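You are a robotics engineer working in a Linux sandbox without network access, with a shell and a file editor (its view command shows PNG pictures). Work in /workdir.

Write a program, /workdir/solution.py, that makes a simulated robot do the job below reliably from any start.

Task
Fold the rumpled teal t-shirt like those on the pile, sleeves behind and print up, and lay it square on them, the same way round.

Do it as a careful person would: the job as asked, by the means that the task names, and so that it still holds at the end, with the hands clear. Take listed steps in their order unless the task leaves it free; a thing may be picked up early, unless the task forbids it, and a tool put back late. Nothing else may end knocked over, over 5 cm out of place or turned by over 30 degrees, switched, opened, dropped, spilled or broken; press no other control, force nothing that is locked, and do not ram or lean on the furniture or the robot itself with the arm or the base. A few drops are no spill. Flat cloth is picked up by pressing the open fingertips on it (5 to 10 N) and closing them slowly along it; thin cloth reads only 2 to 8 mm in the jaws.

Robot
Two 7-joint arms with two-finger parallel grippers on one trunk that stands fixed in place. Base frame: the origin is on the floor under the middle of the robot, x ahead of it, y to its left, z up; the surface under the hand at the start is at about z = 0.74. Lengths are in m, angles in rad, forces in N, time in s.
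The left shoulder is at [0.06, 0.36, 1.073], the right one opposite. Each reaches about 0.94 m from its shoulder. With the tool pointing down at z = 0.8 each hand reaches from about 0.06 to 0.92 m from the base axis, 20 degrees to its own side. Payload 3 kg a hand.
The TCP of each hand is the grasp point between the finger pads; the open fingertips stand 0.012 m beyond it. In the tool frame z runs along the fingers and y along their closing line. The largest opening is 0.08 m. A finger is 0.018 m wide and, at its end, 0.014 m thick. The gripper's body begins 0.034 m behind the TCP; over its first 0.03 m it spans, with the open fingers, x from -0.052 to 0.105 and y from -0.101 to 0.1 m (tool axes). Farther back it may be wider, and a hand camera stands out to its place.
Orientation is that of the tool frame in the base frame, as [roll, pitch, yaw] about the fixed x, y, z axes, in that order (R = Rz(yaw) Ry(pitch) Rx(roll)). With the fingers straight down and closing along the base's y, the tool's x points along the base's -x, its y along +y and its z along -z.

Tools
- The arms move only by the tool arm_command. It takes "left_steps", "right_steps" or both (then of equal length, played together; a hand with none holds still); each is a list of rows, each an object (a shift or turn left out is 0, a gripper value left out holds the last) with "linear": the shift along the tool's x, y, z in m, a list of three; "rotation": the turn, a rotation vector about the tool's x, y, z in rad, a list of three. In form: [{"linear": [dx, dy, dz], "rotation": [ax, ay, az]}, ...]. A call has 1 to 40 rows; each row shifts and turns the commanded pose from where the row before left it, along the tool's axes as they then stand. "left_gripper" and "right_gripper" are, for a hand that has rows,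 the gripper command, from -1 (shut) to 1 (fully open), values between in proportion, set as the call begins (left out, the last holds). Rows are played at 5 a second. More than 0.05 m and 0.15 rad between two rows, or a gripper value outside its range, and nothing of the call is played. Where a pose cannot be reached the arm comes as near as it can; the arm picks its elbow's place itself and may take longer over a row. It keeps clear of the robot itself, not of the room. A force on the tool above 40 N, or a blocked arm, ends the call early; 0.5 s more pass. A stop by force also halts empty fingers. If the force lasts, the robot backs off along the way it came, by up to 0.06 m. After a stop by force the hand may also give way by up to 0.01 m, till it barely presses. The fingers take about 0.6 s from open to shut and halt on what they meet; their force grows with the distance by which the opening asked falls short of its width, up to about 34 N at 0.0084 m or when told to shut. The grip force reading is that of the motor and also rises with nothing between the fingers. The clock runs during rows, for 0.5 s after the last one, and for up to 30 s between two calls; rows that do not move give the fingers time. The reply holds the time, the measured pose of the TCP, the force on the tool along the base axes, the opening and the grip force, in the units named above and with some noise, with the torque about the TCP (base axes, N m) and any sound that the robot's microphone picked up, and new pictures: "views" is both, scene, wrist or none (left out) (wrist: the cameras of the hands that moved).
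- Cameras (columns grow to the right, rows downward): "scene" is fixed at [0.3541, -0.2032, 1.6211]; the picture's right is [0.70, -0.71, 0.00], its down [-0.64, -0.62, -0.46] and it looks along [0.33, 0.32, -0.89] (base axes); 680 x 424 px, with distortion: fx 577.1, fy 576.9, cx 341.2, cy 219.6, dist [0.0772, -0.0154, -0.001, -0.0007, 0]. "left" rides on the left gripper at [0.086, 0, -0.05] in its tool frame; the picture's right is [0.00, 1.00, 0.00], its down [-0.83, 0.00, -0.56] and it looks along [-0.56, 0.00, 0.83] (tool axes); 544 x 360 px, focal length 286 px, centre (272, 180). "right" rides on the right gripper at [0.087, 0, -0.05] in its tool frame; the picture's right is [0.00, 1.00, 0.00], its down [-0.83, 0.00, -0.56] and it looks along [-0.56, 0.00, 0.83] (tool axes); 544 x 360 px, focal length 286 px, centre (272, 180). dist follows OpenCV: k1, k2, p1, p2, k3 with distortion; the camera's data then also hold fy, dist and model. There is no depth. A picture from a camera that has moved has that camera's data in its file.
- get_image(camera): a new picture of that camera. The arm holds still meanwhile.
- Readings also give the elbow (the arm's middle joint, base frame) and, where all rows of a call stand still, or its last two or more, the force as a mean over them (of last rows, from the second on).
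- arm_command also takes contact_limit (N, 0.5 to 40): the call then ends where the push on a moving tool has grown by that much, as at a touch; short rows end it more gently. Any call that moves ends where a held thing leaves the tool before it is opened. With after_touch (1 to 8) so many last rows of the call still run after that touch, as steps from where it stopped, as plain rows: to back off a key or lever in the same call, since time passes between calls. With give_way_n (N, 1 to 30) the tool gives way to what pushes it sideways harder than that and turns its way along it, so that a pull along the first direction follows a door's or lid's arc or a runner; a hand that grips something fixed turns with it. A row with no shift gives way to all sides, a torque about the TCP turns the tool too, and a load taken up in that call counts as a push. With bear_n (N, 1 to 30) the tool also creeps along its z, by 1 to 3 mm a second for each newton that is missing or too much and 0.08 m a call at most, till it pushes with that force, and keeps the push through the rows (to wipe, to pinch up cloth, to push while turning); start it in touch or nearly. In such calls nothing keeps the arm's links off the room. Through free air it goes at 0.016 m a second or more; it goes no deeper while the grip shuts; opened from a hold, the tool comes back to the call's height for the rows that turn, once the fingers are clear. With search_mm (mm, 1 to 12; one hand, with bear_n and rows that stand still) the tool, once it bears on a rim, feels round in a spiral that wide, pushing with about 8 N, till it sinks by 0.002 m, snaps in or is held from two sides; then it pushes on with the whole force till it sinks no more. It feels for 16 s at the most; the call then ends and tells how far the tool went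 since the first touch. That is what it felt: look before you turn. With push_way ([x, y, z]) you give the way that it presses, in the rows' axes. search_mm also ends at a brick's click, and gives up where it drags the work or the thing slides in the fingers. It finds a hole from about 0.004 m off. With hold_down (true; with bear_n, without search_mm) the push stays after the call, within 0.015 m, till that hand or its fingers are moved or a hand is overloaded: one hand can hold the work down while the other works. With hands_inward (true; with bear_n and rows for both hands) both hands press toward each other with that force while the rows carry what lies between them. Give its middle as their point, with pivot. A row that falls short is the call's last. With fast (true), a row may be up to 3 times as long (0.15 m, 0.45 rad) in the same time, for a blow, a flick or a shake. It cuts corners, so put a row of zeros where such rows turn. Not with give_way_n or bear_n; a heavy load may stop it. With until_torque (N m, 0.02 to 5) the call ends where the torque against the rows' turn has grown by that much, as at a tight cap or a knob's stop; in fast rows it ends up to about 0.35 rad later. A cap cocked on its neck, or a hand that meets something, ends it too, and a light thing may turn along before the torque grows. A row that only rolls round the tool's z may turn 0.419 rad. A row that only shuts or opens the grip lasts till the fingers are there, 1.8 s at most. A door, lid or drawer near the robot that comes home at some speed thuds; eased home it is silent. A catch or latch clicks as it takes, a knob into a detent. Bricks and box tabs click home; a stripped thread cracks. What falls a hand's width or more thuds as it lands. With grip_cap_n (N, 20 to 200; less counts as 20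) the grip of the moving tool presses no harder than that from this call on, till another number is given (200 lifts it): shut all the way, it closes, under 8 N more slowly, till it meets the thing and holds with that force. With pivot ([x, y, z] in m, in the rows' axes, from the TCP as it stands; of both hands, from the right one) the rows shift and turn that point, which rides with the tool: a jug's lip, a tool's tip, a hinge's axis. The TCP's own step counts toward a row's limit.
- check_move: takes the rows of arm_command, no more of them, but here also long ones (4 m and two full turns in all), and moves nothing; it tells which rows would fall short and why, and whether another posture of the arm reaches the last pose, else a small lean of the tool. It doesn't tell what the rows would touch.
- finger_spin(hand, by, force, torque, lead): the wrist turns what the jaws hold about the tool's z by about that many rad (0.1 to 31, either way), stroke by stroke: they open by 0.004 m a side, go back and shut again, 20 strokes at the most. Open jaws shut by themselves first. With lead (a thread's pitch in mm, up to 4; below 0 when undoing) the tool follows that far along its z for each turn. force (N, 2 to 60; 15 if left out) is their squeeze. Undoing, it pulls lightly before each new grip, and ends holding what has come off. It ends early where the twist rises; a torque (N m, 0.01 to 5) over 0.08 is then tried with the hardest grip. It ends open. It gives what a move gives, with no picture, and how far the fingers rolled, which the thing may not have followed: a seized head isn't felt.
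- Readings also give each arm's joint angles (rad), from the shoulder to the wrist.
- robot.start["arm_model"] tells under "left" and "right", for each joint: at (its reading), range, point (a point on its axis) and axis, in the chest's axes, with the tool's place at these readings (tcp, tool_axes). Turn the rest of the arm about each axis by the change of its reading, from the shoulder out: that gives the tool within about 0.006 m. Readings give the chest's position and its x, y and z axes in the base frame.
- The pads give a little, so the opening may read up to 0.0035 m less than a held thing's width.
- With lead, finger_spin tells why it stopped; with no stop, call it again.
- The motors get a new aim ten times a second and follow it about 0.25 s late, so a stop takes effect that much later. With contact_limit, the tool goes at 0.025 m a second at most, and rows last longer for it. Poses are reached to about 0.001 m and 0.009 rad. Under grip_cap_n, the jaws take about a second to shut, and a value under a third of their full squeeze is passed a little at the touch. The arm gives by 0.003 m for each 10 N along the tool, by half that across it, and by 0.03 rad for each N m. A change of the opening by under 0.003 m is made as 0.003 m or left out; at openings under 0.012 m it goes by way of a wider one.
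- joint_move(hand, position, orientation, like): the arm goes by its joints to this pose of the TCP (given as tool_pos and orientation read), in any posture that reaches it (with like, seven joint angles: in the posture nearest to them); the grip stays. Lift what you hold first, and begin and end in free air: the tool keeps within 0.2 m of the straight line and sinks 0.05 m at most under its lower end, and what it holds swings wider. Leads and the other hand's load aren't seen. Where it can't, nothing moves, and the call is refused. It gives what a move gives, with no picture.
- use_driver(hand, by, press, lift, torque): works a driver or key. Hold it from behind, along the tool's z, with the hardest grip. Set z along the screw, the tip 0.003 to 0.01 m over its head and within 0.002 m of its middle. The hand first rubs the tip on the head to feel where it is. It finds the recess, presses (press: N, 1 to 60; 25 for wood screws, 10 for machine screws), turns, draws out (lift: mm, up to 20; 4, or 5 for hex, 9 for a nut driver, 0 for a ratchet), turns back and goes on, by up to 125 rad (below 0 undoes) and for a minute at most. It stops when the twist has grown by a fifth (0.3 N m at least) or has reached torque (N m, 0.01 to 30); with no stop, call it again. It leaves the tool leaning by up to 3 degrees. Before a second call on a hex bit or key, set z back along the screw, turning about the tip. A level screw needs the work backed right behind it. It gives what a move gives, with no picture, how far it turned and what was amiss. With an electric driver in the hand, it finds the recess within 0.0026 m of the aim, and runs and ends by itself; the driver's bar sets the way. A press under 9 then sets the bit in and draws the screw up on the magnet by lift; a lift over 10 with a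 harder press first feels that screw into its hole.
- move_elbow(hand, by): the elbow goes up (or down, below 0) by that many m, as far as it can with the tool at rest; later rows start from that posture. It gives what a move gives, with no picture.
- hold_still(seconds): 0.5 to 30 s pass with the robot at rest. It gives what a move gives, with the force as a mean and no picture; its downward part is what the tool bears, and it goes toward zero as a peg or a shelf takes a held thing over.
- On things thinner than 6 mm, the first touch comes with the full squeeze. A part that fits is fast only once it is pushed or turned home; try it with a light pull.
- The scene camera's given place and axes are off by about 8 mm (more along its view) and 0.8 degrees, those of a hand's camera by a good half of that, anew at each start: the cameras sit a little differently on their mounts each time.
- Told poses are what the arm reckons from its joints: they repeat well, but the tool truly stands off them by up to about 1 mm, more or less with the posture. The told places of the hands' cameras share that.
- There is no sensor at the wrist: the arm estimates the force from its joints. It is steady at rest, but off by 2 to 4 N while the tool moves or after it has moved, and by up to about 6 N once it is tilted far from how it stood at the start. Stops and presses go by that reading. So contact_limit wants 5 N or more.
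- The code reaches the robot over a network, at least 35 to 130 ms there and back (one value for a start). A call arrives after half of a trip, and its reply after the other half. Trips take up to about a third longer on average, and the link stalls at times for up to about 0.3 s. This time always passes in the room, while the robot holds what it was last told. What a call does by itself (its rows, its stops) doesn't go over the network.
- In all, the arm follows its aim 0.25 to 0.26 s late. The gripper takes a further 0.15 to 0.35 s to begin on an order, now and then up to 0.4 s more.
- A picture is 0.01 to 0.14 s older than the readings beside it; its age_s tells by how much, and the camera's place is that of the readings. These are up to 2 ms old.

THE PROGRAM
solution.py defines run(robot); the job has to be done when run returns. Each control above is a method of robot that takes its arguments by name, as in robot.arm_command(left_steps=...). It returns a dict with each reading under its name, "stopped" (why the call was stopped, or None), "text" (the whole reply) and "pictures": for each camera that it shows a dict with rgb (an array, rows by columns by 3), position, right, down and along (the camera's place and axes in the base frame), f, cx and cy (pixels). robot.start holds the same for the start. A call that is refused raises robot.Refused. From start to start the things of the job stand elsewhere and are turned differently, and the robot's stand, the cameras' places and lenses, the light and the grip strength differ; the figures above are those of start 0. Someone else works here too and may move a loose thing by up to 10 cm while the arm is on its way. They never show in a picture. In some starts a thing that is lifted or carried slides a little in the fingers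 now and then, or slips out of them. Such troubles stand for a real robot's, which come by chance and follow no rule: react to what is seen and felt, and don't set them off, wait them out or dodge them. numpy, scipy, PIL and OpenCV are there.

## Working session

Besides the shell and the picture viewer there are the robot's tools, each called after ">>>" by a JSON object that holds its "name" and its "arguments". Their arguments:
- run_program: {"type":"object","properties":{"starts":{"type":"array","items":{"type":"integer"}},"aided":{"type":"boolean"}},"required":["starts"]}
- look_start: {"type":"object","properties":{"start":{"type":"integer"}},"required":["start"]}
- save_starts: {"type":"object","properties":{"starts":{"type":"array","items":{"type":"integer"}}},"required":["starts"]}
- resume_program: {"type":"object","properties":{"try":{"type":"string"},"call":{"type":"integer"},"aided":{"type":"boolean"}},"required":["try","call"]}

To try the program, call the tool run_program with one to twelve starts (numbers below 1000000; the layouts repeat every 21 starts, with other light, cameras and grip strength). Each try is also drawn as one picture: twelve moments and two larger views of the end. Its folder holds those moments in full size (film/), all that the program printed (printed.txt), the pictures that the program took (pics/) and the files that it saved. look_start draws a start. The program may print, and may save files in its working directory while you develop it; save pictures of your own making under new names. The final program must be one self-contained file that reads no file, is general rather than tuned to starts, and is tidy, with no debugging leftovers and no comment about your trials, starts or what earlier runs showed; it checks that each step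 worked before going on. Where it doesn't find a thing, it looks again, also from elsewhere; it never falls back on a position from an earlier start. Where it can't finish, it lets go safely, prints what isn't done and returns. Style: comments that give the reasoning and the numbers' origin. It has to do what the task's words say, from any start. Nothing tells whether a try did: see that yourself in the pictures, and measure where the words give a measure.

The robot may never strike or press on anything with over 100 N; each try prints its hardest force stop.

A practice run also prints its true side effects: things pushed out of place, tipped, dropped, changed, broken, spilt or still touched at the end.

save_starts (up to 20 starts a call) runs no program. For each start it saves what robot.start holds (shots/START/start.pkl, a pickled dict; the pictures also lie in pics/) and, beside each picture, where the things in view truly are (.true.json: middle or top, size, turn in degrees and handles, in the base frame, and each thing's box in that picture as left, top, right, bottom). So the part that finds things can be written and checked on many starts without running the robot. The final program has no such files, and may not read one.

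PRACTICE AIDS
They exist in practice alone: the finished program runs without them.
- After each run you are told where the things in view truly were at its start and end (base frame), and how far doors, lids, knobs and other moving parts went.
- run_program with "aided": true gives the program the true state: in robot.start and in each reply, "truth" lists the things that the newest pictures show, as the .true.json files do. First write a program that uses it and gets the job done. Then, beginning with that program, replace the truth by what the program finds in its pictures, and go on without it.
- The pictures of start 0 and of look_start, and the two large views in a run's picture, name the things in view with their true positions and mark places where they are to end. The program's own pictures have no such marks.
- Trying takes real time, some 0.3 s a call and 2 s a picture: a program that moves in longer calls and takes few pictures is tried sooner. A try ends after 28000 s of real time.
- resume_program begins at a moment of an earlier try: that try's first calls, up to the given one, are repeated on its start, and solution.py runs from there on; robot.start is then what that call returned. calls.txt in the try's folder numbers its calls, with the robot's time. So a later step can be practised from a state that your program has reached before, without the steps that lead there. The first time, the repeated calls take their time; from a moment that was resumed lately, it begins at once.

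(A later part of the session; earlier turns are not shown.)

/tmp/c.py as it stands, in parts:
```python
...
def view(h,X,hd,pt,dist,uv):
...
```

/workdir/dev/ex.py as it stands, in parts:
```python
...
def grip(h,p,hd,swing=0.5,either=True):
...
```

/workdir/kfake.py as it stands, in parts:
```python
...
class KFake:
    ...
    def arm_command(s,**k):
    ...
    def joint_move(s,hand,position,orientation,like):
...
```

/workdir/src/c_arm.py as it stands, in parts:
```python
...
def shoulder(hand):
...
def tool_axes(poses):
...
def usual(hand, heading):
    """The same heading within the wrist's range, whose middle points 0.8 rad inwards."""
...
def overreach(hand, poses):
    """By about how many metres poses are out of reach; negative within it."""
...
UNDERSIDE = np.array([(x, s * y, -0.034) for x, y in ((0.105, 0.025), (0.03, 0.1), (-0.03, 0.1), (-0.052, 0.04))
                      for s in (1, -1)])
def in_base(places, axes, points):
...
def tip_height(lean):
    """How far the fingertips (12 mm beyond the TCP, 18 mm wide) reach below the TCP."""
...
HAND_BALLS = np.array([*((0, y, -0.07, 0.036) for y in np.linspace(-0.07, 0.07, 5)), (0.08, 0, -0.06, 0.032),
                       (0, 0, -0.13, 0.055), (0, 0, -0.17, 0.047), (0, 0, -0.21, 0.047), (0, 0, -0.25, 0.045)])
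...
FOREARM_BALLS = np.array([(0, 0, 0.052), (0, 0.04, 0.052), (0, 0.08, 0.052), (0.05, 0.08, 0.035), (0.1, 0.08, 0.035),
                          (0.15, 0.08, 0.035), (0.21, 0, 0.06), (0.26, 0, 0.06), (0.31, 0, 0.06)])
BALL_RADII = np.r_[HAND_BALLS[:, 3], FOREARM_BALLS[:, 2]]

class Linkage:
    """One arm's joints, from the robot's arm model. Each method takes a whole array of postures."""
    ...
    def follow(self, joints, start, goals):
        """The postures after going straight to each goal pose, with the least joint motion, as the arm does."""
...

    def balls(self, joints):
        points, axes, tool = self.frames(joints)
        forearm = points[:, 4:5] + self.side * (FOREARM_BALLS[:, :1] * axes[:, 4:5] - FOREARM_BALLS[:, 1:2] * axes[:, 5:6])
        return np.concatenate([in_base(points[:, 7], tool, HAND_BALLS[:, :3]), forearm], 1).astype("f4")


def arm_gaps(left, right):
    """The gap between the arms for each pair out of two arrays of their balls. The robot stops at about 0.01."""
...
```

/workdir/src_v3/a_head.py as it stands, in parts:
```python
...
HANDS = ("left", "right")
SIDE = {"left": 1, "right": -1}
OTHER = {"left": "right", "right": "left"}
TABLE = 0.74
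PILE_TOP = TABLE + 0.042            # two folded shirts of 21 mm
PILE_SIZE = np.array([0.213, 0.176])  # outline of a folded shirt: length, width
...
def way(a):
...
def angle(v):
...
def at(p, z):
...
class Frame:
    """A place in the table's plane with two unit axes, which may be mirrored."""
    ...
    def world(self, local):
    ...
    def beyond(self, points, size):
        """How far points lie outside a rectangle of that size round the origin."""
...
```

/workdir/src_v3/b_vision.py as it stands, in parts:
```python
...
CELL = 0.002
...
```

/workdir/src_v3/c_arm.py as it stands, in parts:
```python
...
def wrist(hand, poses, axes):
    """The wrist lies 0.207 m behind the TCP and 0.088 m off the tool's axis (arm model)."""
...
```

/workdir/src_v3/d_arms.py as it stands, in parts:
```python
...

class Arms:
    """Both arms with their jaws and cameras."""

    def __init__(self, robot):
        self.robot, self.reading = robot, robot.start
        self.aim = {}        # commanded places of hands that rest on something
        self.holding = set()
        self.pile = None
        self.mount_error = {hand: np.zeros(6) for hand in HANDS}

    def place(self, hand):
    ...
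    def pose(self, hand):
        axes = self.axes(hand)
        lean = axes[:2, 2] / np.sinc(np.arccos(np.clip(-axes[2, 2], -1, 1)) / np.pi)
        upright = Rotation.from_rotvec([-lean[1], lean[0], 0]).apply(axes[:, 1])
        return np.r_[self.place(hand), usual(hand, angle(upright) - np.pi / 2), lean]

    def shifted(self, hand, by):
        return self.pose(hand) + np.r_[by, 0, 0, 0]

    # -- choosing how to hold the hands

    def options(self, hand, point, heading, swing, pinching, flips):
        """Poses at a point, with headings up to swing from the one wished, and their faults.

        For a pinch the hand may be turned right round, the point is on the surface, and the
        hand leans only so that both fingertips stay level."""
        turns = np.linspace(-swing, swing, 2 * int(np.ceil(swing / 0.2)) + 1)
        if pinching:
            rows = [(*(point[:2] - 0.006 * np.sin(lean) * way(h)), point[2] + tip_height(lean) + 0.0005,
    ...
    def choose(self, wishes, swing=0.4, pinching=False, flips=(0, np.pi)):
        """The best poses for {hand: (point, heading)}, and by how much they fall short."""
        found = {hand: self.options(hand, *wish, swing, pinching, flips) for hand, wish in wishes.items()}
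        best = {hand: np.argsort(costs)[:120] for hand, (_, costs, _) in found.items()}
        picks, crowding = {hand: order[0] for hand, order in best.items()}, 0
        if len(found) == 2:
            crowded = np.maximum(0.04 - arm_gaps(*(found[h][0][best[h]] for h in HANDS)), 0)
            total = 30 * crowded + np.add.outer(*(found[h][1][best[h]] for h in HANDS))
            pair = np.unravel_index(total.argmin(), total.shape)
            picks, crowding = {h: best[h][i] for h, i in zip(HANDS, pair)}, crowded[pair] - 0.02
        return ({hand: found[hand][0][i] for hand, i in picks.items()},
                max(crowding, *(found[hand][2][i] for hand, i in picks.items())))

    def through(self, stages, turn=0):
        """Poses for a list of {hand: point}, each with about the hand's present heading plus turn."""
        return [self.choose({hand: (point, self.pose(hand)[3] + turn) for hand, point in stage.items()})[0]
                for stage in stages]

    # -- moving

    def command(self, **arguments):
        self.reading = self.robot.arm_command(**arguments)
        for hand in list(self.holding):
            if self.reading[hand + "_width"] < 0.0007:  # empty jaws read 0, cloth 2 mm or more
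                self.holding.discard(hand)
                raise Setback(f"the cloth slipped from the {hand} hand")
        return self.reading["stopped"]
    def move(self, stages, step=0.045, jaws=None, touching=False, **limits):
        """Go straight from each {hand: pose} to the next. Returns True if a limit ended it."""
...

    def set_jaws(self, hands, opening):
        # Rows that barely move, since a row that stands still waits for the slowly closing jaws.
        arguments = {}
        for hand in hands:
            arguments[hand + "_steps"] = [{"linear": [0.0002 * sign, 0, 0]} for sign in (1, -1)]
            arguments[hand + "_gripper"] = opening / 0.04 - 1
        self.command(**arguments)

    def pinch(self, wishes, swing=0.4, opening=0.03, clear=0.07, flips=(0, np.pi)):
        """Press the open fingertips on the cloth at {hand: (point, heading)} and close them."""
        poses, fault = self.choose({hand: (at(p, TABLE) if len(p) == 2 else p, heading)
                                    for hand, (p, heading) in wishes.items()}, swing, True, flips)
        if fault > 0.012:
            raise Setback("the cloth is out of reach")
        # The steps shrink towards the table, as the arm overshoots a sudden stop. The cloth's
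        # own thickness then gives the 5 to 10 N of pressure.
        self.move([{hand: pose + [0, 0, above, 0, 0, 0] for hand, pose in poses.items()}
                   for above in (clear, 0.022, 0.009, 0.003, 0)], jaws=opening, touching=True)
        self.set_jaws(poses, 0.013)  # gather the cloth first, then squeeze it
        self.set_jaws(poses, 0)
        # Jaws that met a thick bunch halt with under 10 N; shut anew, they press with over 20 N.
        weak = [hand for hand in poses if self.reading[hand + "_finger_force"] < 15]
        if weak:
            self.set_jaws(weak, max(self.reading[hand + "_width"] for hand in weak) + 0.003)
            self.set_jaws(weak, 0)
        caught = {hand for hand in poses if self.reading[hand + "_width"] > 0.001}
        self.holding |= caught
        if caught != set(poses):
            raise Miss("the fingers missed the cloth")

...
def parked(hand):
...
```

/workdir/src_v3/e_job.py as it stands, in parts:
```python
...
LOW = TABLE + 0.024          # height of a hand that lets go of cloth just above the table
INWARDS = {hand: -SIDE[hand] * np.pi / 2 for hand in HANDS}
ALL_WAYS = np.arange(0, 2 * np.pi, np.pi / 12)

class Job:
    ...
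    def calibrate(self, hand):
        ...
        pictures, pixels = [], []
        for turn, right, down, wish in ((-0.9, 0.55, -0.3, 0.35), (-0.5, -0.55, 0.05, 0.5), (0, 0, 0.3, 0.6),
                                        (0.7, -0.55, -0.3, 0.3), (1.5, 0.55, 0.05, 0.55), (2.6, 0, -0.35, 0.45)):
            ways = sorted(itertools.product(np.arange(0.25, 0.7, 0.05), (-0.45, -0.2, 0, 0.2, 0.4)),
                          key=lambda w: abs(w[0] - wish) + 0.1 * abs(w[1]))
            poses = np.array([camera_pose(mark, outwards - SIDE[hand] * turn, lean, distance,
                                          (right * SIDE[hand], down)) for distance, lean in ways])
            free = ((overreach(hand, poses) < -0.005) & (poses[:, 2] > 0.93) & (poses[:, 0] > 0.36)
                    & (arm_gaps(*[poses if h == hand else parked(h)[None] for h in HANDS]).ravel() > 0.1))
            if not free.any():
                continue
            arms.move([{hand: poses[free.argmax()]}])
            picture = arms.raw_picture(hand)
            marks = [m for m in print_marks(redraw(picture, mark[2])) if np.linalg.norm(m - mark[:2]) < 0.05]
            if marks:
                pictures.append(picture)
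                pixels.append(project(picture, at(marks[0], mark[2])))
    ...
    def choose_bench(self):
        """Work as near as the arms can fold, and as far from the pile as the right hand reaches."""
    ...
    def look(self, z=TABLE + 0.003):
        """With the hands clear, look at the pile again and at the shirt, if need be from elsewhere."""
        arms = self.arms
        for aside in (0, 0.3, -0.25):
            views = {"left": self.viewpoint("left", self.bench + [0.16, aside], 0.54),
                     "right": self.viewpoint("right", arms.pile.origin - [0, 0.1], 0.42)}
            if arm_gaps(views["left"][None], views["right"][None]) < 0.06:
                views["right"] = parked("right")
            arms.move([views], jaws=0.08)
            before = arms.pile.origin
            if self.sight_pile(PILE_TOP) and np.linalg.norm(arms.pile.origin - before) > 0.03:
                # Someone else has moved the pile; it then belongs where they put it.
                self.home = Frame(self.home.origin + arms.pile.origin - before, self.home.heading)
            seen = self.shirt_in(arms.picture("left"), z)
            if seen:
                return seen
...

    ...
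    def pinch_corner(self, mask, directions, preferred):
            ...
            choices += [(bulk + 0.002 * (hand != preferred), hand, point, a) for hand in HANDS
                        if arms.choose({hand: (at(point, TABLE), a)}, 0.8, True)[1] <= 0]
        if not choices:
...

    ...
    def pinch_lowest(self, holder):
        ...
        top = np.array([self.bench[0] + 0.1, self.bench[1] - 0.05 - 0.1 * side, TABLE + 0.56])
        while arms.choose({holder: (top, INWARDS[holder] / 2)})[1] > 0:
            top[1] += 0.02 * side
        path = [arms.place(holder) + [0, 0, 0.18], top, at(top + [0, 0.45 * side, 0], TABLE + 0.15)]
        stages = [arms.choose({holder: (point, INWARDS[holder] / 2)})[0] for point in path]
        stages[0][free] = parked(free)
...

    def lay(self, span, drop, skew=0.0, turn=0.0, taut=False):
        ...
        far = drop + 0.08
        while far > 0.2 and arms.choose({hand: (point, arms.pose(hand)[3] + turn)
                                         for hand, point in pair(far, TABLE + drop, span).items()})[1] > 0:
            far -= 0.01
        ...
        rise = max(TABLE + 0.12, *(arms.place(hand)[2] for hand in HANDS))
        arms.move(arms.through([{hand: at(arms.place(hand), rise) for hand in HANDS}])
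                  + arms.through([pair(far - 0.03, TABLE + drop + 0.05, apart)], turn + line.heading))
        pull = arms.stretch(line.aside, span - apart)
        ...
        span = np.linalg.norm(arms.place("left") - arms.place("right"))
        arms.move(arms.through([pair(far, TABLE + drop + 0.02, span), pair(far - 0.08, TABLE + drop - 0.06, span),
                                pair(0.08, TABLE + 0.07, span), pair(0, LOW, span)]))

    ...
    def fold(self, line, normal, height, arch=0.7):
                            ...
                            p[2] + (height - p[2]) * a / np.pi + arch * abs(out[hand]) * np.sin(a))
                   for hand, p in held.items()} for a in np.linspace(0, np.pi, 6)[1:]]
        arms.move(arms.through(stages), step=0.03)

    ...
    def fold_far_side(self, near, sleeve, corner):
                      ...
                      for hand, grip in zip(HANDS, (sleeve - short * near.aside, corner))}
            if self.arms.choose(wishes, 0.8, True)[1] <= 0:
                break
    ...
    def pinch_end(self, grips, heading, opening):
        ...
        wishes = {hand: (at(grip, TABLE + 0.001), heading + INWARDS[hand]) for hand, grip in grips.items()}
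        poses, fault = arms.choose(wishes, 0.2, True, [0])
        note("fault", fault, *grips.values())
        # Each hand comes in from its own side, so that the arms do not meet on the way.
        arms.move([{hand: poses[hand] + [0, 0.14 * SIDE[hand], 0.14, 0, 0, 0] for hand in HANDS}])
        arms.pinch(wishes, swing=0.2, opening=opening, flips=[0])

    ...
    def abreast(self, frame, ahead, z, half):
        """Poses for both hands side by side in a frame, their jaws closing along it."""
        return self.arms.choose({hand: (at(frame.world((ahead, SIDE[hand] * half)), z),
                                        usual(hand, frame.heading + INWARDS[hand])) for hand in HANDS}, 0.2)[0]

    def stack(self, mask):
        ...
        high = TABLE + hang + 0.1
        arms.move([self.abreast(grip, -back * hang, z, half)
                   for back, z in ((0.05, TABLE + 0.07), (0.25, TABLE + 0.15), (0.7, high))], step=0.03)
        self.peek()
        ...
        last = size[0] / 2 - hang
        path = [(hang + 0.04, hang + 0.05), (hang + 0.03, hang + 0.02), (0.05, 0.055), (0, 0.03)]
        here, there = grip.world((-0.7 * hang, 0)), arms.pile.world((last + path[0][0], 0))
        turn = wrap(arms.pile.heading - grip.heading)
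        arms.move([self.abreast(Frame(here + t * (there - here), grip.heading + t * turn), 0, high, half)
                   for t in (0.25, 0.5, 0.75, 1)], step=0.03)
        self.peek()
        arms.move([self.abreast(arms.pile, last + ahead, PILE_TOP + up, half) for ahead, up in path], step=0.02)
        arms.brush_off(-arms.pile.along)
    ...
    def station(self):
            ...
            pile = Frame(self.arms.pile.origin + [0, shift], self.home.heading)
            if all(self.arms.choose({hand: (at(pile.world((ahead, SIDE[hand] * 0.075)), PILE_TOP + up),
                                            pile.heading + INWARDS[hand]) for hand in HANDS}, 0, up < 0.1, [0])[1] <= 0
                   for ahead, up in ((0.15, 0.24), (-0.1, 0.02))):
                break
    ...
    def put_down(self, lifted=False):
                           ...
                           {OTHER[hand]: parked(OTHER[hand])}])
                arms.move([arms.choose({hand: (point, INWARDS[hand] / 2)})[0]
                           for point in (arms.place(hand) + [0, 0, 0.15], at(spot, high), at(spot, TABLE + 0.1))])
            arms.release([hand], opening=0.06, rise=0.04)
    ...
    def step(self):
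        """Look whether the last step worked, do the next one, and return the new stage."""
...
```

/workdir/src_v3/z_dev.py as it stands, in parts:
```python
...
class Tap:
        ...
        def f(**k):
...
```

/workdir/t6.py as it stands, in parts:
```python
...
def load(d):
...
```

```bash
cd /workdir; python - <<'E'
p='src/c_arm.py';s=open(p).read()
s=s.replace("BALL_RADII = np.r_[HAND_BALLS[:, 3], FOREARM_BALLS[:, 2]]",'BALL_RADII = np.r_[HAND_BALLS[:, 3], FOREARM_BALLS[:, 2]].astype("f4")')
open(p,'w').write(s)
p='src/d_arms.py';s=open(p).read()
s=s.replace('''        self.aim = {}  ''','''        self.links = {hand: Linkage(hand, robot.start) for hand in HANDS}
        self.aim = {}  ''')
s=s.replace('''    # -- choosing how to hold the hands
''','''    def gaps(self, poses):
        """The gap between the arms for each pair out of {hand: list of poses}, reached from where they are."""
        return arm_gaps(*(link.balls(link.follow(self.reading[hand + "_joint angles"], self.pose(hand), poses[hand]))
                          for hand, link in self.links.items()))

    # -- choosing how to hold the hands
''')
s=s.replace("arm_gaps(*(found[h][0][best[h]] for h in HANDS))","self.gaps({h: found[h][0][best[h]] for h in HANDS})")
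s=s.replace('''    def set_jaws(''','''    def set_elbows(self, outwards):
        """Swing both elbows up, or that far outwards, while the hands stay in free air.

        Left to themselves the elbows wander, till the forearms meet or a shoulder joint is at its end."""
        for hand in HANDS:
            joints = np.array(self.reading[hand + "_joint angles"])
            like = joints.copy()
            bearing = -SIDE[hand] * angle(self.place(hand) - shoulder(hand))
            like[[0, 1, 2, 4]] = np.array([bearing, 0.3, 0, 0]) + outwards[hand] * np.array([-1, 0.5, 1.6, -0.8])
            if np.abs(like - joints)[[0, 2]].max() > 0.4:
                self.reading = self.robot.joint_move(hand=hand, position=list(self.reading[hand + "_tool_pos"]),
                                                     orientation=list(self.reading[hand + "_orientation"]), like=like.tolist())

    def set_jaws(''')
open(p,'w').write(s)
p='src/e_job.py';s=open(p).read()
s=s.replace('''                    & (arm_gaps(*[poses if h == hand else parked(h)[None] for h in HANDS]).ravel() > 0.1))''','''                    & (arms.gaps({hand: poses, OTHER[hand]: parked(OTHER[hand])[None]}).ravel() > 0.07))''')
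s=s.replace('''arm_gaps(views["left"][None], views["right"][None]) < 0.06''','''arms.gaps({hand: view[None] for hand, view in views.items()}) < 0.05''')
s=s.replace('''            arms.move([views], jaws=0.08)
''','''            arms.move([views], jaws=0.08)
            arms.set_elbows(ELB['look'])
''')
s=s.replace('''        poses, fault = arms.choose(wishes, 0.2, True, [0])
        note("fault", fault, *grips.values())
        # Each hand comes in from its own side, so that the arms do not meet on the way.
        arms.move([{hand: poses[hand] + [0, 0.14 * SIDE[hand], 0.14, 0, 0, 0] for hand in HANDS}])
''','''        poses, fault = arms.choose(wishes, 0.2, True, [0])
        # Each hand comes in from its own side, so that the arms do not meet on the way.
        arms.move([{hand: poses[hand] + [0, 0.14 * SIDE[hand], 0.14, 0, 0, 0] for hand in HANDS}])
        arms.set_elbows(ELB[self.stage])
''')
s=s.replace('ALL_WAYS =','ELB={k:dict(left=0,right=0) for k in("look","strip","packet")}\nALL_WAYS =')
open(p,'w').write(s)
E
cat > t8.py <<'E'
"""offline arms test of fold_in_half / stack over layouts"""
import sys,os,glob,pickle,traceback
sys.path.insert(0,'/workdir')
exec(''.join(open('/workdir/src/%s.py'%n).read() for n in('a_head','b_vision','c_arm','d_arms','e_job')))
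from kfake import KFake;import kin
def note(*a): pass
LAY={0:(.669,-.326,-8,.43),1:(.561,-.347,10,.39),2:(.662,-.359,-8,.43),3:(.531,-.257,-5,.33),4:(.561,-.25,14,.2),5:(.678,-.285,-8,.48),6:(.516,-.425,-18,.29),7:(.634,-.34,-30,.39),8:(.589,-.25,20,.33),9:(.677,-.333,5,.39),10:(.618,-.418,0,.39),13:(.466,-.256,28,.16),16:(.71,-.412,-2,.48),17:(.595,-.428,16,.33),18:(.598,-.38,6,.43),15:(.673,-.26,-20,.43)}
_c={}
def rec(f):
    if f not in _c:
        D=pickle.load(open(glob.glob('/workdir/runs/017_start%s_*.pkl'%f)[0],'rb'));j=Job.__new__(Job);j.arms=Arms.__new__(Arms);j.arms.pile=Frame(*D['pile']);_c[f]=j.shirt_in(D['pic']),D['centre']-[0.16,0]
    return _c[f]
def command(s,**k):
    s.robot.tag='/'.join([f.name for f in traceback.extract_stack(limit=6) if f.name not in('command','move','set_jaws')][-2:])
    s.reading=s.robot.arm_command(**k)
    for h in HANDS: s.reading[h+'_width']=0.003;s.reading[h+'_finger_force']=30
Arms.command=command;Arms.picture=lambda s,h:h;find_folded=lambda *a:[]
def make(st):
    x,y,h,e=LAY[st];r=KFake(st);job=Job(r);job.home=job.arms.pile=Frame((x,y),np.radians(h));job.edge=e;job.choose_bench()
    job.arms.move([{h:parked(h) for h in HANDS}]);return job
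def do(job,stage,f):
    low={'right':rec('0/037'),'left':rec('0/063')}
    def shirt_in(hand,z=0):
        m,b=low[hand] if 'pinch_lowest' in [f.name for f in traceback.extract_stack()] else rec(f)
        return [np.roll(k,np.round(-(job.bench-b)/CELL).astype(int),(0,1)) for k in m]
    job.shirt_in=shirt_in;job.stage=stage;r=job.arms.robot;r.log=[]
    try: job.step();e=''
    except Setback as x: e=str(x)
    g=min(r.log,key=lambda l:l['gap'][0]);l=min(r.log,key=lambda l:l['lim'][0]);er=max(r.log,key=lambda l:l['err'])
    return dict(gap=g['gap'][0],gt=g['tag']+':'+'-'.join(g['gap'][1:]),lim=l['lim'][0],lt=l['tag']+':'+l['lim'][1],err=er['err'],e=e)
def fmt(o): return 'gap %.3f %-38s lim %.2f %-26s err %.3f %s'%(o['gap'],o['gt'],o['lim'],o['lt'],o['err'],o['e'])
if __name__=='__main__':
    stage=sys.argv[1]
    for a in sys.argv[2:]:
        l,r=map(float,a.split(','));ELB[stage]=dict(left=l,right=r);print('==',a)
        for st in (0,3,5,7,13,16,17):
            print(st,fmt(do(make(st),stage,{'strip':'16/123','packet':'1/088'}[stage])),flush=True)
E
time python t8.py strip 0,0 0.5,0 0.5,0.5 1,0
```

```text
== 0,0
0 gap 0.031 fold_in_half/brush_off:drum2-l7_0      lim 0.33 fold_in_half/pinch_end:r4  err 0.000 
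3 gap 0.014 fold_in_half/part_hands:thin2-l7_3     lim 0.15 fold_in_half/pinch_end:r4  err 0.000 
5 gap 0.175 fold_in_half/pinch_end:drum2-hand4     lim 0.43 fold_in_half/pinch_end:r4  err 0.000 the cloth is out of reach
7 gap 0.024 fold_in_half/part_hands:thin1-l7_3     lim 0.19 pinch_end/pinch:r7         err 0.000 
13 gap 0.030 fold_in_half/part_hands:thin1-l7_3     lim 0.10 fold_in_half/pinch_end:r4  err 0.000 
16 gap 0.175 fold_in_half/pinch_end:drum2-hand4     lim 0.43 fold_in_half/pinch_end:r4  err 0.000 the cloth is out of reach
17 gap 0.037 fold_in_half/brush_off:thin2-l7_3      lim 0.10 fold_in_half/pinch_end:r4  err 0.000 
== 0.5,0
0 gap 0.023 fold_in_half/brush_off:thin2-l7_3      lim 0.33 fold_in_half/pinch_end:r4  err 0.000 
3 gap 0.025 fold_in_half/brush_off:thin2-l7_3      lim 0.15 fold_in_half/pinch_end:r4  err 0.000 
5 gap 0.017 pinch_end/pinch:thin2-l7_3             lim 0.42 pinch_end/pinch:l2         err 0.000 
7 gap 0.030 fold_in_half/brush_off:thin2-l7_3      lim 0.21 fold_in_half/pinch_end:r4  err 0.000 
13 gap 0.025 fold_in_half/brush_off:thin2-l7_3      lim 0.10 fold_in_half/pinch_end:r4  err 0.000 
16 gap 0.017 pinch_end/pinch:thin2-l7_3             lim 0.42 pinch_end/pinch:l2         err 0.000 
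17 gap 0.020 fold_in_half/brush_off:thin2-l7_3      lim 0.10 fold_in_half/pinch_end:r4  err 0.000 
== 0.5,0.5
0 gap 0.024 fold_in_half/brush_off:thin2-l7_3      lim 0.28 fold_in_half/fold:r7       err 0.000 
3 gap 0.030 fold_in_half/brush_off:thin2-l7_3      lim 0.15 fold_in_half/pinch_end:r4  err 0.000 
5 gap 0.017 pinch_end/pinch:thin2-l7_3             lim 0.42 pinch_end/pinch:l2         err 0.000 
7 gap 0.031 fold_in_half/brush_off:thin2-l7_3      lim 0.17 fold_in_half/fold:r7       err 0.000 
13 gap 0.022 fold_in_half/brush_off:thin2-l7_3      lim 0.10 fold_in_half/pinch_end:r4  err 0.000 
16 gap 0.017 pinch_end/pinch:thin2-l7_3             lim 0.33 fold_in_half/fold:r7       err 0.000 
17 gap 0.020 fold_in_half/brush_off:thin2-l7_3      lim 0.10 fold_in_half/pinch_end:r4  err 0.000 
== 1,0
0 gap 0.035 fold_in_half/fold:drum2-l7_2           lim 0.33 fold_in_half/pinch_end:r4  err 0.000 
3 gap 0.030 fold_in_half/brush_off:drum2-l7_0      lim 0.15 fold_in_half/pinch_end:r4  err 0.000 
5 gap 0.014 fold_in_half/fold:drum2-l7_2           lim 0.26 pinch_end/pinch:l2         err 0.000 
7 gap 0.030 fold_in_half/fold:drum2-l7_2           lim 0.19 pinch_end/pinch:r7         err 0.000 
13 gap 0.029 fold_in_half/brush_off:drum2-l7_0      lim 0.04 fold_in_half/part_hands:r7 err 0.000 
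16 gap 0.020 pinch_end/pinch:drum2-l7_1             lim 0.26 pinch_end/pinch:l2         err 0.000 
17 gap 0.029 fold_in_half/brush_off:drum2-l7_0      lim 0.04 fold_in_half/part_hands:r7 err 0.000 
real	0m16.170s
user	0m27.444s
sys	0m1.454s
```

```bash
cd /workdir; export OMP_NUM_THREADS=1 OPENBLAS_NUM_THREADS=1; (python t8.py strip 0.7,0.3 0.7,-0.3 0.7,0.7 > /tmp/a.txt &  python t8.py packet 0,0 0.5,0 0.7,0.3 0.7,0.7 1,0.5 > /tmp/b.txt; wait); cat /tmp/a.txt /tmp/b.txt
```

```text
== 0.7,0.3
0 gap 0.032 fold_in_half/brush_off:thin2-l7_3      lim 0.33 fold_in_half/pinch_end:r4  err 0.000 
3 gap 0.035 fold_in_half/brush_off:thin2-l7_3      lim 0.15 fold_in_half/pinch_end:r4  err 0.000 
5 gap 0.009 fold_in_half/fold:drum2-l7_2           lim 0.35 pinch_end/pinch:l2         err 0.000 
7 gap 0.018 fold_in_half/fold:drum2-l7_2           lim 0.19 pinch_end/pinch:r7         err 0.000 
13 gap 0.034 fold_in_half/fold:drum2-l7_2           lim 0.09 pinch_end/pinch:r7         err 0.000 
16 gap 0.019 pinch_end/pinch:drum2-l7_1             lim 0.35 pinch_end/pinch:l2         err 0.000 
17 gap 0.037 fold_in_half/fold:drum2-l7_2           lim -0.09 fold_in_half/fold:r7       err 0.000 
== 0.7,-0.3
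0 gap 0.019 fold_in_half/fold:drum2-l7_2           lim 0.33 fold_in_half/pinch_end:r4  err 0.000 
3 gap 0.036 fold_in_half/fold:drum2-l7_2           lim 0.15 fold_in_half/pinch_end:r4  err 0.000 
5 gap 0.011 fold_in_half/fold:drum2-l7_2           lim 0.35 pinch_end/pinch:l2         err 0.000 
7 gap -0.001 fold_in_half/fold:drum2-l7_2           lim 0.21 fold_in_half/pinch_end:r4  err 0.000 
13 gap 0.037 fold_in_half/brush_off:thin3-l7_3      lim 0.04 pinch_end/pinch:r7         err 0.000 
16 gap 0.019 pinch_end/pinch:drum2-l7_1             lim 0.35 pinch_end/pinch:l2         err 0.000 
17 gap 0.037 fold_in_half/brush_off:thin3-l7_3      lim 0.10 fold_in_half/pinch_end:r4  err 0.000 
== 0.7,0.7
0 gap 0.032 fold_in_half/brush_off:thin2-l7_3      lim -0.00 fold_in_half/brush_off:r3  err 0.000 
3 gap 0.036 fold_in_half/fold:drum2-l7_2           lim -0.09 fold_in_half/fold:r7       err 0.000 
5 gap 0.009 fold_in_half/fold:drum2-l7_2           lim 0.35 fold_in_half/fold:r7       err 0.000 
7 gap 0.018 fold_in_half/fold:drum2-l7_2           lim 0.20 fold_in_half/fold:r7       err 0.000 
13 gap 0.037 fold_in_half/brush_off:drum2-l7_2      lim -0.07 fold_in_half/fold:r7       err 0.000 
16 gap 0.019 pinch_end/pinch:drum2-l7_1             lim 0.31 fold_in_half/fold:r7       err 0.000 
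17 gap 0.037 fold_in_half/brush_off:thin3-l7_3      lim 0.10 fold_in_half/pinch_end:r4  err 0.000 
== 0,0
0 gap 0.009 stack/brush_off:drum2-drum2            lim 0.52 slide_pile/push_pile:l4    err 0.000 
3 gap 0.002 stack/brush_off:drum2-drum2            lim 0.09 step/stack:r7              err 0.000 
5 gap 0.006 step/stack:thin1-l7_3                  lim 0.52 slide_pile/push_pile:l4    err 0.000 
7 gap 0.008 step/stack:drum2-drum2                 lim 0.24 step/stack:r7              err 0.000 
13 gap -0.017 step/stack:l7_2-drum2                  lim 0.15 stack/brush_off:r4         err 0.000 
16 gap 0.004 step/stack:thin1-l7_3                  lim 0.52 slide_pile/push_pile:l4    err 0.000 
17 gap 0.006 step/stack:drum2-drum2                 lim 0.12 step/stack:r7              err 0.000 
== 0.5,0
0 gap 0.032 step/stack:drum2-drum2                 lim 0.52 slide_pile/push_pile:l4    err 0.000 
3 gap 0.023 step/stack:drum2-drum2                 lim 0.09 step/stack:r7              err 0.000 
5 gap 0.022 stack/brush_off:drum2-drum2            lim 0.52 slide_pile/push_pile:l4    err 0.000 
7 gap 0.021 step/stack:drum2-drum2                 lim 0.27 step/stack:r7              err 0.000 
13 gap -0.019 step/stack:l7_2-drum2                  lim 0.17 step/stack:r7              err 0.000 
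16 gap 0.032 step/stack:drum2-l7_1                  lim 0.52 slide_pile/push_pile:l4    err 0.000 
17 gap 0.026 stack/brush_off:l7_1-drum2             lim 0.11 step/stack:r7              err 0.000 
== 0.7,0.3
0 gap 0.021 stack/brush_off:drum2-drum2            lim 0.38 step/stack:r7              err 0.000 
3 gap 0.021 stack/brush_off:drum2-drum2            lim 0.10 step/stack:r7              err 0.000 
5 gap 0.025 stack/brush_off:drum2-drum2            lim 0.49 step/stack:r7              err 0.000 
7 gap 0.015 stack/brush_off:drum2-drum2            lim 0.28 step/stack:r7              err 0.000 
13 gap 0.016 stack/brush_off:l7_0-drum2             lim 0.08 step/stack:r7              err 0.000 
16 gap 0.019 step/stack:drum2-l7_1                  lim 0.50 step/stack:r7              err 0.000 
17 gap 0.022 step/stack:drum2-l7_2                  lim 0.04 step/stack:r7              err 0.000 
== 0.7,0.7
0 gap 0.023 step/stack:drum2-l7_1                  lim 0.35 step/stack:r7              err 0.000 
3 gap 0.041 step/stack:drum2-l7_1                  lim -0.06 step/stack:r7              err 0.000 
5 gap 0.033 step/stack:drum2-l7_0                  lim 0.34 step/stack:r7              err 0.000 
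7 gap 0.035 step/stack:drum2-l7_2                  lim 0.03 step/stack:r7              err 0.000 
13 gap 0.030 step/stack:thin2-l7_3                  lim -0.06 step/stack:r7              err 0.000 
16 gap 0.012 step/stack:drum2-l7_2                  lim 0.35 step/stack:r7              err 0.000 
17 gap 0.039 step/stack:drum2-l7_1                  lim -0.06 step/stack:r7              err 0.000 
== 1,0.5
0 gap 0.031 step/stack:drum2-l7_1                  lim 0.43 step/stack:r7              err 0.000 
3 gap 0.027 step/stack:drum2-l7_2                  lim 0.13 step/stack:r7              err 0.000 
5 gap 0.016 step/stack:drum2-l7_2                  lim 0.40 step/stack:r7              err 0.000 
7 gap 0.035 step/stack:drum2-l7_1                  lim 0.24 step/stack:r7              err 0.000 
13 gap 0.021 step/stack:drum2-l7_2                  lim 0.13 step/stack:r7              err 0.000 
16 gap 0.017 step/stack:drum2-l7_2                  lim 0.40 step/stack:r7              err 0.000 
17 gap 0.011 step/stack:drum2-l7_2                  lim 0.13 step/stack:r7              err 0.000 
```

```bash
cd /workdir; python - <<'E'
p='src/d_arms.py';s=open(p).read()
a=s.index('    def gaps(self, poses):');b=s.index('    # -- moving')
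s=s[:a]+'''    def joints(self, hand):
        return np.array(self.reading[hand + "_joint angles"], float)

    def gaps(self, poses):
        """The gap between the arms for each pair out of {hand: array of poses}, reached from where they are."""
        return arm_gaps(*(link.balls(link.follow(self.joints(hand), self.pose(hand), poses[hand]))
                          for hand, link in self.links.items()))

    # -- choosing how to hold the hands

    def options(self, hand, point, heading, swing=0.4, flips=None):
        """The best poses at a point, with headings up to swing from the one wished, their costs and faults.

        With flips, the turns that may be added, they are poses for a pinch: the point is on
        the surface, and the hand leans only so that both fingertips stay level."""
        turns = np.linspace(-swing, swing, 2 * int(np.ceil(swing / 0.2)) + 1)
        if flips:
            rows = [(*(point[:2] - 0.006 * np.sin(lean) * way(h)), point[2] + tip_height(lean) + 0.0005,
                     h, *(lean * way(h)), abs(turn))
                    for turn, flip, lean in itertools.product(turns, flips, np.arange(-0.6, 0.41, 0.1))
                    for h in [usual(hand, heading + turn + flip)]]
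        else:
            rows = [(*point, heading + turn, *lean, abs(turn)) for turn in turns for lean in LEANS]
        poses, turned = np.array(rows)[:, :6], np.array(rows)[:, 6]
        corners = in_base(poses, tool_axes(poses), UNDERSIDE)
        floor = np.full(corners.shape[:2], TABLE + 0.012)
        if self.pile:
            floor[self.pile.beyond(corners, PILE_SIZE) < 0.025] = PILE_TOP + 0.003
        faults = np.maximum(overreach(hand, poses), 0) + np.maximum((floor - corners[..., 2]).max(1), 0)
        # A centimetre of fault outweighs any lean, turn or twist of the wrist.
        costs = (100 * faults + 0.3 * turned + 0.3 * np.linalg.norm(poses[:, 4:], axis=1)
                 + 0.03 * np.abs(poses[:, 3] + 0.8 * SIDE[hand]))
        best = np.argsort(costs)[:120]
        return poses[best], costs[best], faults[best]

    def reaches(self, wishes, swing=0.4, flips=None):
        """Whether each hand of {hand: (point, heading)} can get there, the other arm apart."""
        return all(self.options(hand, *wish, swing, flips)[2][0] <= 0 for hand, wish in wishes.items())

    def plan(self, stages, swing=0.4, flips=None):
        """Poses for a list of {hand: (point, heading)}, and by how much the worst falls short.

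        The arms' joints are followed along the way, to keep them off their ends and the arms apart."""
        joints, last = {hand: self.joints(hand) for hand in HANDS}, {hand: self.pose(hand) for hand in HANDS}
        path, worst = [], 0
        for wishes in stages:
            poses, costs, faults, postures = {}, {}, {}, {}
            for hand, link in self.links.items():
                if hand not in wishes:
                    poses[hand], costs[hand], faults[hand] = last[hand][None], np.zeros(1), np.zeros(1)
                else:
                    poses[hand], costs[hand], faults[hand] = self.options(hand, *wishes[hand], swing, flips)
                postures[hand] = link.follow(joints[hand], last[hand], poses[hand])
                costs[hand] = (costs[hand] + 4 * np.maximum(0.15 - link.room(postures[hand]), 0)
                               + 0.2 * np.linalg.norm(poses[hand][:, 4:] - last[hand][4:], axis=1) * (not flips))
            gaps = arm_gaps(*(link.balls(postures[hand]) for hand, link in self.links.items()))
            total = 25 * np.maximum(0.05 - gaps, 0) + np.add.outer(costs["left"], costs["right"])
            pair = np.unravel_index(total.argmin(), total.shape)
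            for hand, i in zip(HANDS, pair):
                joints[hand], last[hand] = postures[hand][i], poses[hand][i]
                worst = max(worst, faults[hand][i], 0.015 - gaps[pair])
            path.append({hand: last[hand] for hand in wishes})
        return path, worst

    def carry(self, stages, swing=0.4, step=0.045):
        """Move through a list of {hand: (point, heading)}."""
        self.move(self.plan(stages, swing)[0], step)

    def turned(self, points, turn=0):
        """{hand: point} with each hand's present heading plus turn."""
        return {hand: (point, self.pose(hand)[3] + turn) for hand, point in points.items()}

'''+s[b:]
s=s.replace('''class Arms:''','''LEANS = [(0, 0)] + [r * way(a) for r in np.arange(0.15, 1.1, 0.15) for a in np.arange(12) * np.pi / 6]
EITHER_WAY = (0, np.pi)


class Arms:''')
s=s.replace('''clear=0.07, flips=(0, np.pi)):''','clear=0.07, flips=EITHER_WAY):')
s=s.replace('''        poses, fault = self.choose({hand: (at(p, TABLE) if len(p) == 2 else p, heading)
                                    for hand, (p, heading) in wishes.items()}, swing, True, flips)''','''        (poses,), fault = self.plan([{hand: (at(p, TABLE) if len(p) == 2 else p, heading)
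                                      for hand, (p, heading) in wishes.items()}], swing, flips)''')
s=s.replace('''            joints = np.array(self.reading[hand + "_joint angles"])
            like = joints.copy()
''','''            like = self.joints(hand)
''').replace("np.abs(like - joints)","np.abs(like - self.joints(hand))")
open(p,'w').write(s)

p='src/c_arm.py';s=open(p).read()
s=s.replace('''    def balls(self, joints):''','''    def room(self, joints):
        """How far the joint nearest to its end is from it."""
        return np.minimum(joints - self.range[:, 0], self.range[:, 1] - joints).min(1)

    def balls(self, joints):''')
open(p,'w').write(s)

p='src/e_job.py';s=open(p).read()
def rep(a,b):
    global s
    assert s.count(a)==1,a
    s=s.replace(a,b)
rep("arms.choose({hand: (at(point, TABLE), a)}, 0.8, True)[1] <= 0]","arms.reaches({hand: (at(point, TABLE), a)}, 0.8, EITHER_WAY)]")
rep("while arms.choose({holder: (top, INWARDS[holder] / 2)})[1] > 0:","while not arms.reaches({holder: (top, INWARDS[holder] / 2)}):")
rep("stages = [arms.choose({holder: (point, INWARDS[holder] / 2)})[0] for point in path]","stages = [{holder: arms.options(holder, point, INWARDS[holder] / 2)[0][0]} for point in path]")
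rep('''        while far > 0.2 and arms.choose({hand: (point, arms.pose(hand)[3] + turn)
                                         for hand, point in pair(far, TABLE + drop, span).items()})[1] > 0:''','''        while far > 0.2 and not arms.reaches(arms.turned(pair(far, TABLE + drop, span), turn)):''')
rep('''        arms.move(arms.through([{hand: at(arms.place(hand), rise) for hand in HANDS}])
                  + arms.through([pair(far - 0.03, TABLE + drop + 0.05, apart)], turn + line.heading))''','''        arms.carry([arms.turned({hand: at(arms.place(hand), rise) for hand in HANDS}),
                    arms.turned(pair(far - 0.03, TABLE + drop + 0.05, apart), turn + line.heading)])''')
rep('''        arms.move(arms.through([pair(far, TABLE + drop + 0.02, span), pair(far - 0.08, TABLE + drop - 0.06, span),
                                pair(0.08, TABLE + 0.07, span), pair(0, LOW, span)]))''','''        arms.carry([arms.turned(pair(ahead, z, span)) for ahead, z in (
            (far, TABLE + drop + 0.02), (far - 0.08, TABLE + drop - 0.06), (0.08, TABLE + 0.07), (0, LOW))])''')
rep("for hand, p in held.items()} for a in np.linspace(0, np.pi, 6)[1:]]\n        arms.move(arms.through(stages), step=0.03)","for hand, p in held.items()} for a in np.linspace(0, np.pi, 8)[1:]]\n        arms.carry([arms.turned(stage) for stage in stages], step=0.03)")
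rep("if self.arms.choose(wishes, 0.8, True)[1] <= 0:","if self.arms.reaches(wishes, 0.8, EITHER_WAY):")
rep("poses, fault = arms.choose(wishes, 0.2, True, [0])","poses = {hand: arms.options(hand, *wish, 0.2, [0])[0][0] for hand, wish in wishes.items()}")
rep('''        """Poses for both hands side by side in a frame, their jaws closing along it."""
        return self.arms.choose({hand: (at(frame.world((ahead, SIDE[hand] * half)), z),
                                        usual(hand, frame.heading + INWARDS[hand])) for hand in HANDS}, 0.2)[0]''','''        """Both hands side by side in a frame, their jaws closing along it."""
        return {hand: (at(frame.world((ahead, SIDE[hand] * half)), z), usual(hand, frame.heading + INWARDS[hand]))
                for hand in HANDS}''')
rep('''        arms.move([self.abreast(grip, -back * hang, z, half)
                   for back, z in ((0.05, TABLE + 0.07), (0.25, TABLE + 0.15), (0.7, high))], step=0.03)''','''        arms.carry([self.abreast(grip, -back * hang, z, half)
                    for back, z in ((0.05, TABLE + 0.07), (0.25, TABLE + 0.15), (0.7, high))], 0.2, 0.03)''')
rep('''        arms.move([self.abreast(Frame(here + t * (there - here), grip.heading + t * turn), 0, high, half)
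                   for t in (0.25, 0.5, 0.75, 1)], step=0.03)''','''        arms.carry([self.abreast(Frame(here + t * (there - here), grip.heading + t * turn), 0, high, half)
                    for t in np.linspace(0, 1, 9)[1:]], 0.2, 0.03)''')
rep("arms.move([self.abreast(arms.pile, last + ahead, PILE_TOP + up, half) for ahead, up in path], step=0.02)","arms.carry([self.abreast(arms.pile, last + ahead, PILE_TOP + up, half) for ahead, up in path], 0.2, 0.02)")
rep("(hang + 0.03, hang + 0.02), (0.05, 0.055)","(hang + 0.03, hang + 0.02), (hang / 2 + 0.04, hang / 2 + 0.0375), (0.05, 0.055)")
rep('''            if all(self.arms.choose({hand: (at(pile.world((ahead, SIDE[hand] * 0.075)), PILE_TOP + up),
                                            pile.heading + INWARDS[hand]) for hand in HANDS}, 0, up < 0.1, [0])[1] <= 0
                   for ahead, up in ((0.15, 0.24), (-0.1, 0.02))):''','''            if (self.arms.reaches(self.abreast(pile, 0.15, PILE_TOP + 0.24, 0.075), 0)
                    and self.arms.reaches(self.abreast(pile, -0.1, PILE_TOP + 0.02, 0.075), 0, [0])):''')
rep('''                arms.move([arms.choose({hand: (point, INWARDS[hand] / 2)})[0]
                           for point in (arms.place(hand) + [0, 0, 0.15], at(spot, high), at(spot, TABLE + 0.1))])''','''                arms.carry([{hand: (point, INWARDS[hand] / 2)}
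                            for point in (arms.place(hand) + [0, 0, 0.15], at(spot, high), at(spot, TABLE + 0.1))])''')
open(p,'w').write(s)
E
grep -n "choose\|through" src/[cde]_*.py
export OMP_NUM_THREADS=1 OPENBLAS_NUM_THREADS=1; (time python t8.py strip 0.5,0 0.7,0 0.5,0.3 > /tmp/a.txt &  python t8.py packet 0.5,0 0.7,0 0.7,0.3 > /tmp/b.txt; wait); cat /tmp/a.txt /tmp/b.txt
```

```text
src/d_arms.py:98:        """Move through a list of {hand: (point, heading)}."""
src/e_job.py:56:        self.choose_bench()
src/e_job.py:93:    def choose_bench(self):
src/e_job.py:394:        # The fingers straddle the line of the push through the pile's middle, so it does not turn.
== 0.5,0
0 gap 0.050 pinch_end/pinch:drum2-l7_2             lim 0.49 pinch_end/pinch:r4         err 0.000 
3 gap 0.036 fold_in_half/brush_off:thin2-l7_3      lim 0.05 pinch_end/pinch:r7         err 0.000 
5 gap 0.140 fold_in_half/pinch_end:hand4-hand4     lim 0.55 step/look:l4               err 0.000 the cloth is out of reach
7 gap 0.055 pinch_end/pinch:drum2-l7_2             lim 0.37 pinch_end/pinch:r7         err 0.000 
13 gap 0.036 fold_in_half/brush_off:thin2-l7_3      lim 0.05 pinch_end/pinch:r7         err 0.000 
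16 gap 0.140 fold_in_half/pinch_end:hand4-hand4     lim 0.55 step/look:l4               err 0.000 the cloth is out of reach
17 gap 0.045 pinch_end/pinch:drum2-drum0            lim 0.05 pinch_end/pinch:r7         err 0.000 
== 0.7,0
0 gap 0.051 fold_in_half/brush_off:thin2-l7_3      lim 0.46 pinch_end/pinch:l2         err 0.000 
3 gap 0.056 pinch_end/pinch:drum2-drum0            lim 0.05 pinch_end/pinch:r7         err 0.000 
5 gap 0.140 fold_in_half/pinch_end:hand4-hand4     lim 0.55 step/look:l4               err 0.000 the cloth is out of reach
7 gap 0.057 fold_in_half/brush_off:thin2-l7_3      lim 0.37 pinch_end/pinch:r7         err 0.000 
13 gap 0.040 pinch_end/pinch:drum2-drum0            lim 0.05 pinch_end/pinch:r7         err 0.000 
16 gap 0.140 fold_in_half/pinch_end:hand4-hand4     lim 0.55 step/look:l4               err 0.000 the cloth is out of reach
17 gap 0.040 pinch_end/pinch:drum2-drum0            lim 0.05 pinch_end/pinch:r7         err 0.000 
== 0.5,0.3
0 gap 0.050 pinch_end/pinch:drum2-l7_2             lim 0.48 pinch_end/pinch:r7         err 0.000 
3 gap 0.036 fold_in_half/brush_off:thin2-l7_3      lim 0.05 pinch_end/pinch:r7         err 0.000 
5 gap 0.140 fold_in_half/pinch_end:hand4-hand4     lim 0.55 step/look:l4               err 0.000 the cloth is out of reach
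7 gap 0.055 pinch_end/pinch:drum2-l7_2             lim 0.37 pinch_end/pinch:r7         err 0.000 
13 gap 0.036 fold_in_half/brush_off:thin2-l7_3      lim 0.05 pinch_end/pinch:r7         err 0.000 
16 gap 0.140 fold_in_half/pinch_end:hand4-hand4     lim 0.55 step/look:l4               err 0.000 the cloth is out of reach
17 gap 0.045 pinch_end/pinch:drum2-drum0            lim 0.05 pinch_end/pinch:r7         err 0.000 
== 0.5,0
0 gap 0.030 pinch_end/pinch:drum2-l7_2             lim 0.50 stack/pinch_end:l4         err 0.000 
3 gap 0.030 pinch_end/pinch:drum2-l7_2             lim 0.26 stack/brush_off:r4         err 0.000 
5 gap 0.034 pinch_end/pinch:drum2-l7_2             lim 0.52 stack/pinch_end:l4         err 0.000 
7 gap 0.030 pinch_end/pinch:drum2-l7_2             lim 0.48 stack/pinch_end:l4         err 0.000 
13 gap 0.029 stack/carry:drum2-l7_2                 lim 0.39 stack/brush_off:r4         err 0.000 
16 gap 0.034 pinch_end/pinch:drum2-l7_2             lim 0.52 stack/pinch_end:l4         err 0.000 
17 gap 0.022 stack/carry:drum2-drum2                lim 0.44 stack/pinch_end:l4         err 0.000 
== 0.7,0
0 gap 0.034 pinch_end/pinch:drum2-l7_2             lim 0.50 stack/pinch_end:l4         err 0.000 
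3 gap 0.032 stack/carry:drum2-drum2                lim 0.27 stack/brush_off:r4         err 0.000 
5 gap 0.034 pinch_end/pinch:drum2-l7_2             lim 0.52 stack/pinch_end:l4         err 0.000 
7 gap 0.035 pinch_end/pinch:drum2-l7_2             lim 0.48 stack/pinch_end:l4         err 0.000 
13 gap 0.035 pinch_end/pinch:drum2-l7_2             lim 0.32 stack/brush_off:r4         err 0.000 
16 gap 0.034 pinch_end/pinch:drum2-l7_2             lim 0.52 stack/pinch_end:l4         err 0.000 
17 gap 0.035 pinch_end/pinch:drum2-l7_2             lim 0.44 stack/pinch_end:l4         err 0.000 
== 0.7,0.3
0 gap 0.034 pinch_end/pinch:drum2-l7_2             lim 0.50 stack/pinch_end:l4         err 0.000 
3 gap 0.032 stack/carry:drum2-drum2                lim 0.27 stack/brush_off:r4         err 0.000 
5 gap 0.034 pinch_end/pinch:drum2-l7_2             lim 0.52 stack/pinch_end:l4         err 0.000 
7 gap 0.035 pinch_end/pinch:drum2-l7_2             lim 0.48 stack/pinch_end:l4         err 0.000 
13 gap 0.035 pinch_end/pinch:drum2-l7_2             lim 0.32 stack/brush_off:r4         err 0.000 
16 gap 0.034 pinch_end/pinch:drum2-l7_2             lim 0.52 stack/pinch_end:l4         err 0.000 
17 gap 0.035 pinch_end/pinch:drum2-l7_2             lim 0.44 stack/pinch_end:l4         err 0.000 
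real	0m11.433s
user	0m10.059s
sys	0m1.262s
```

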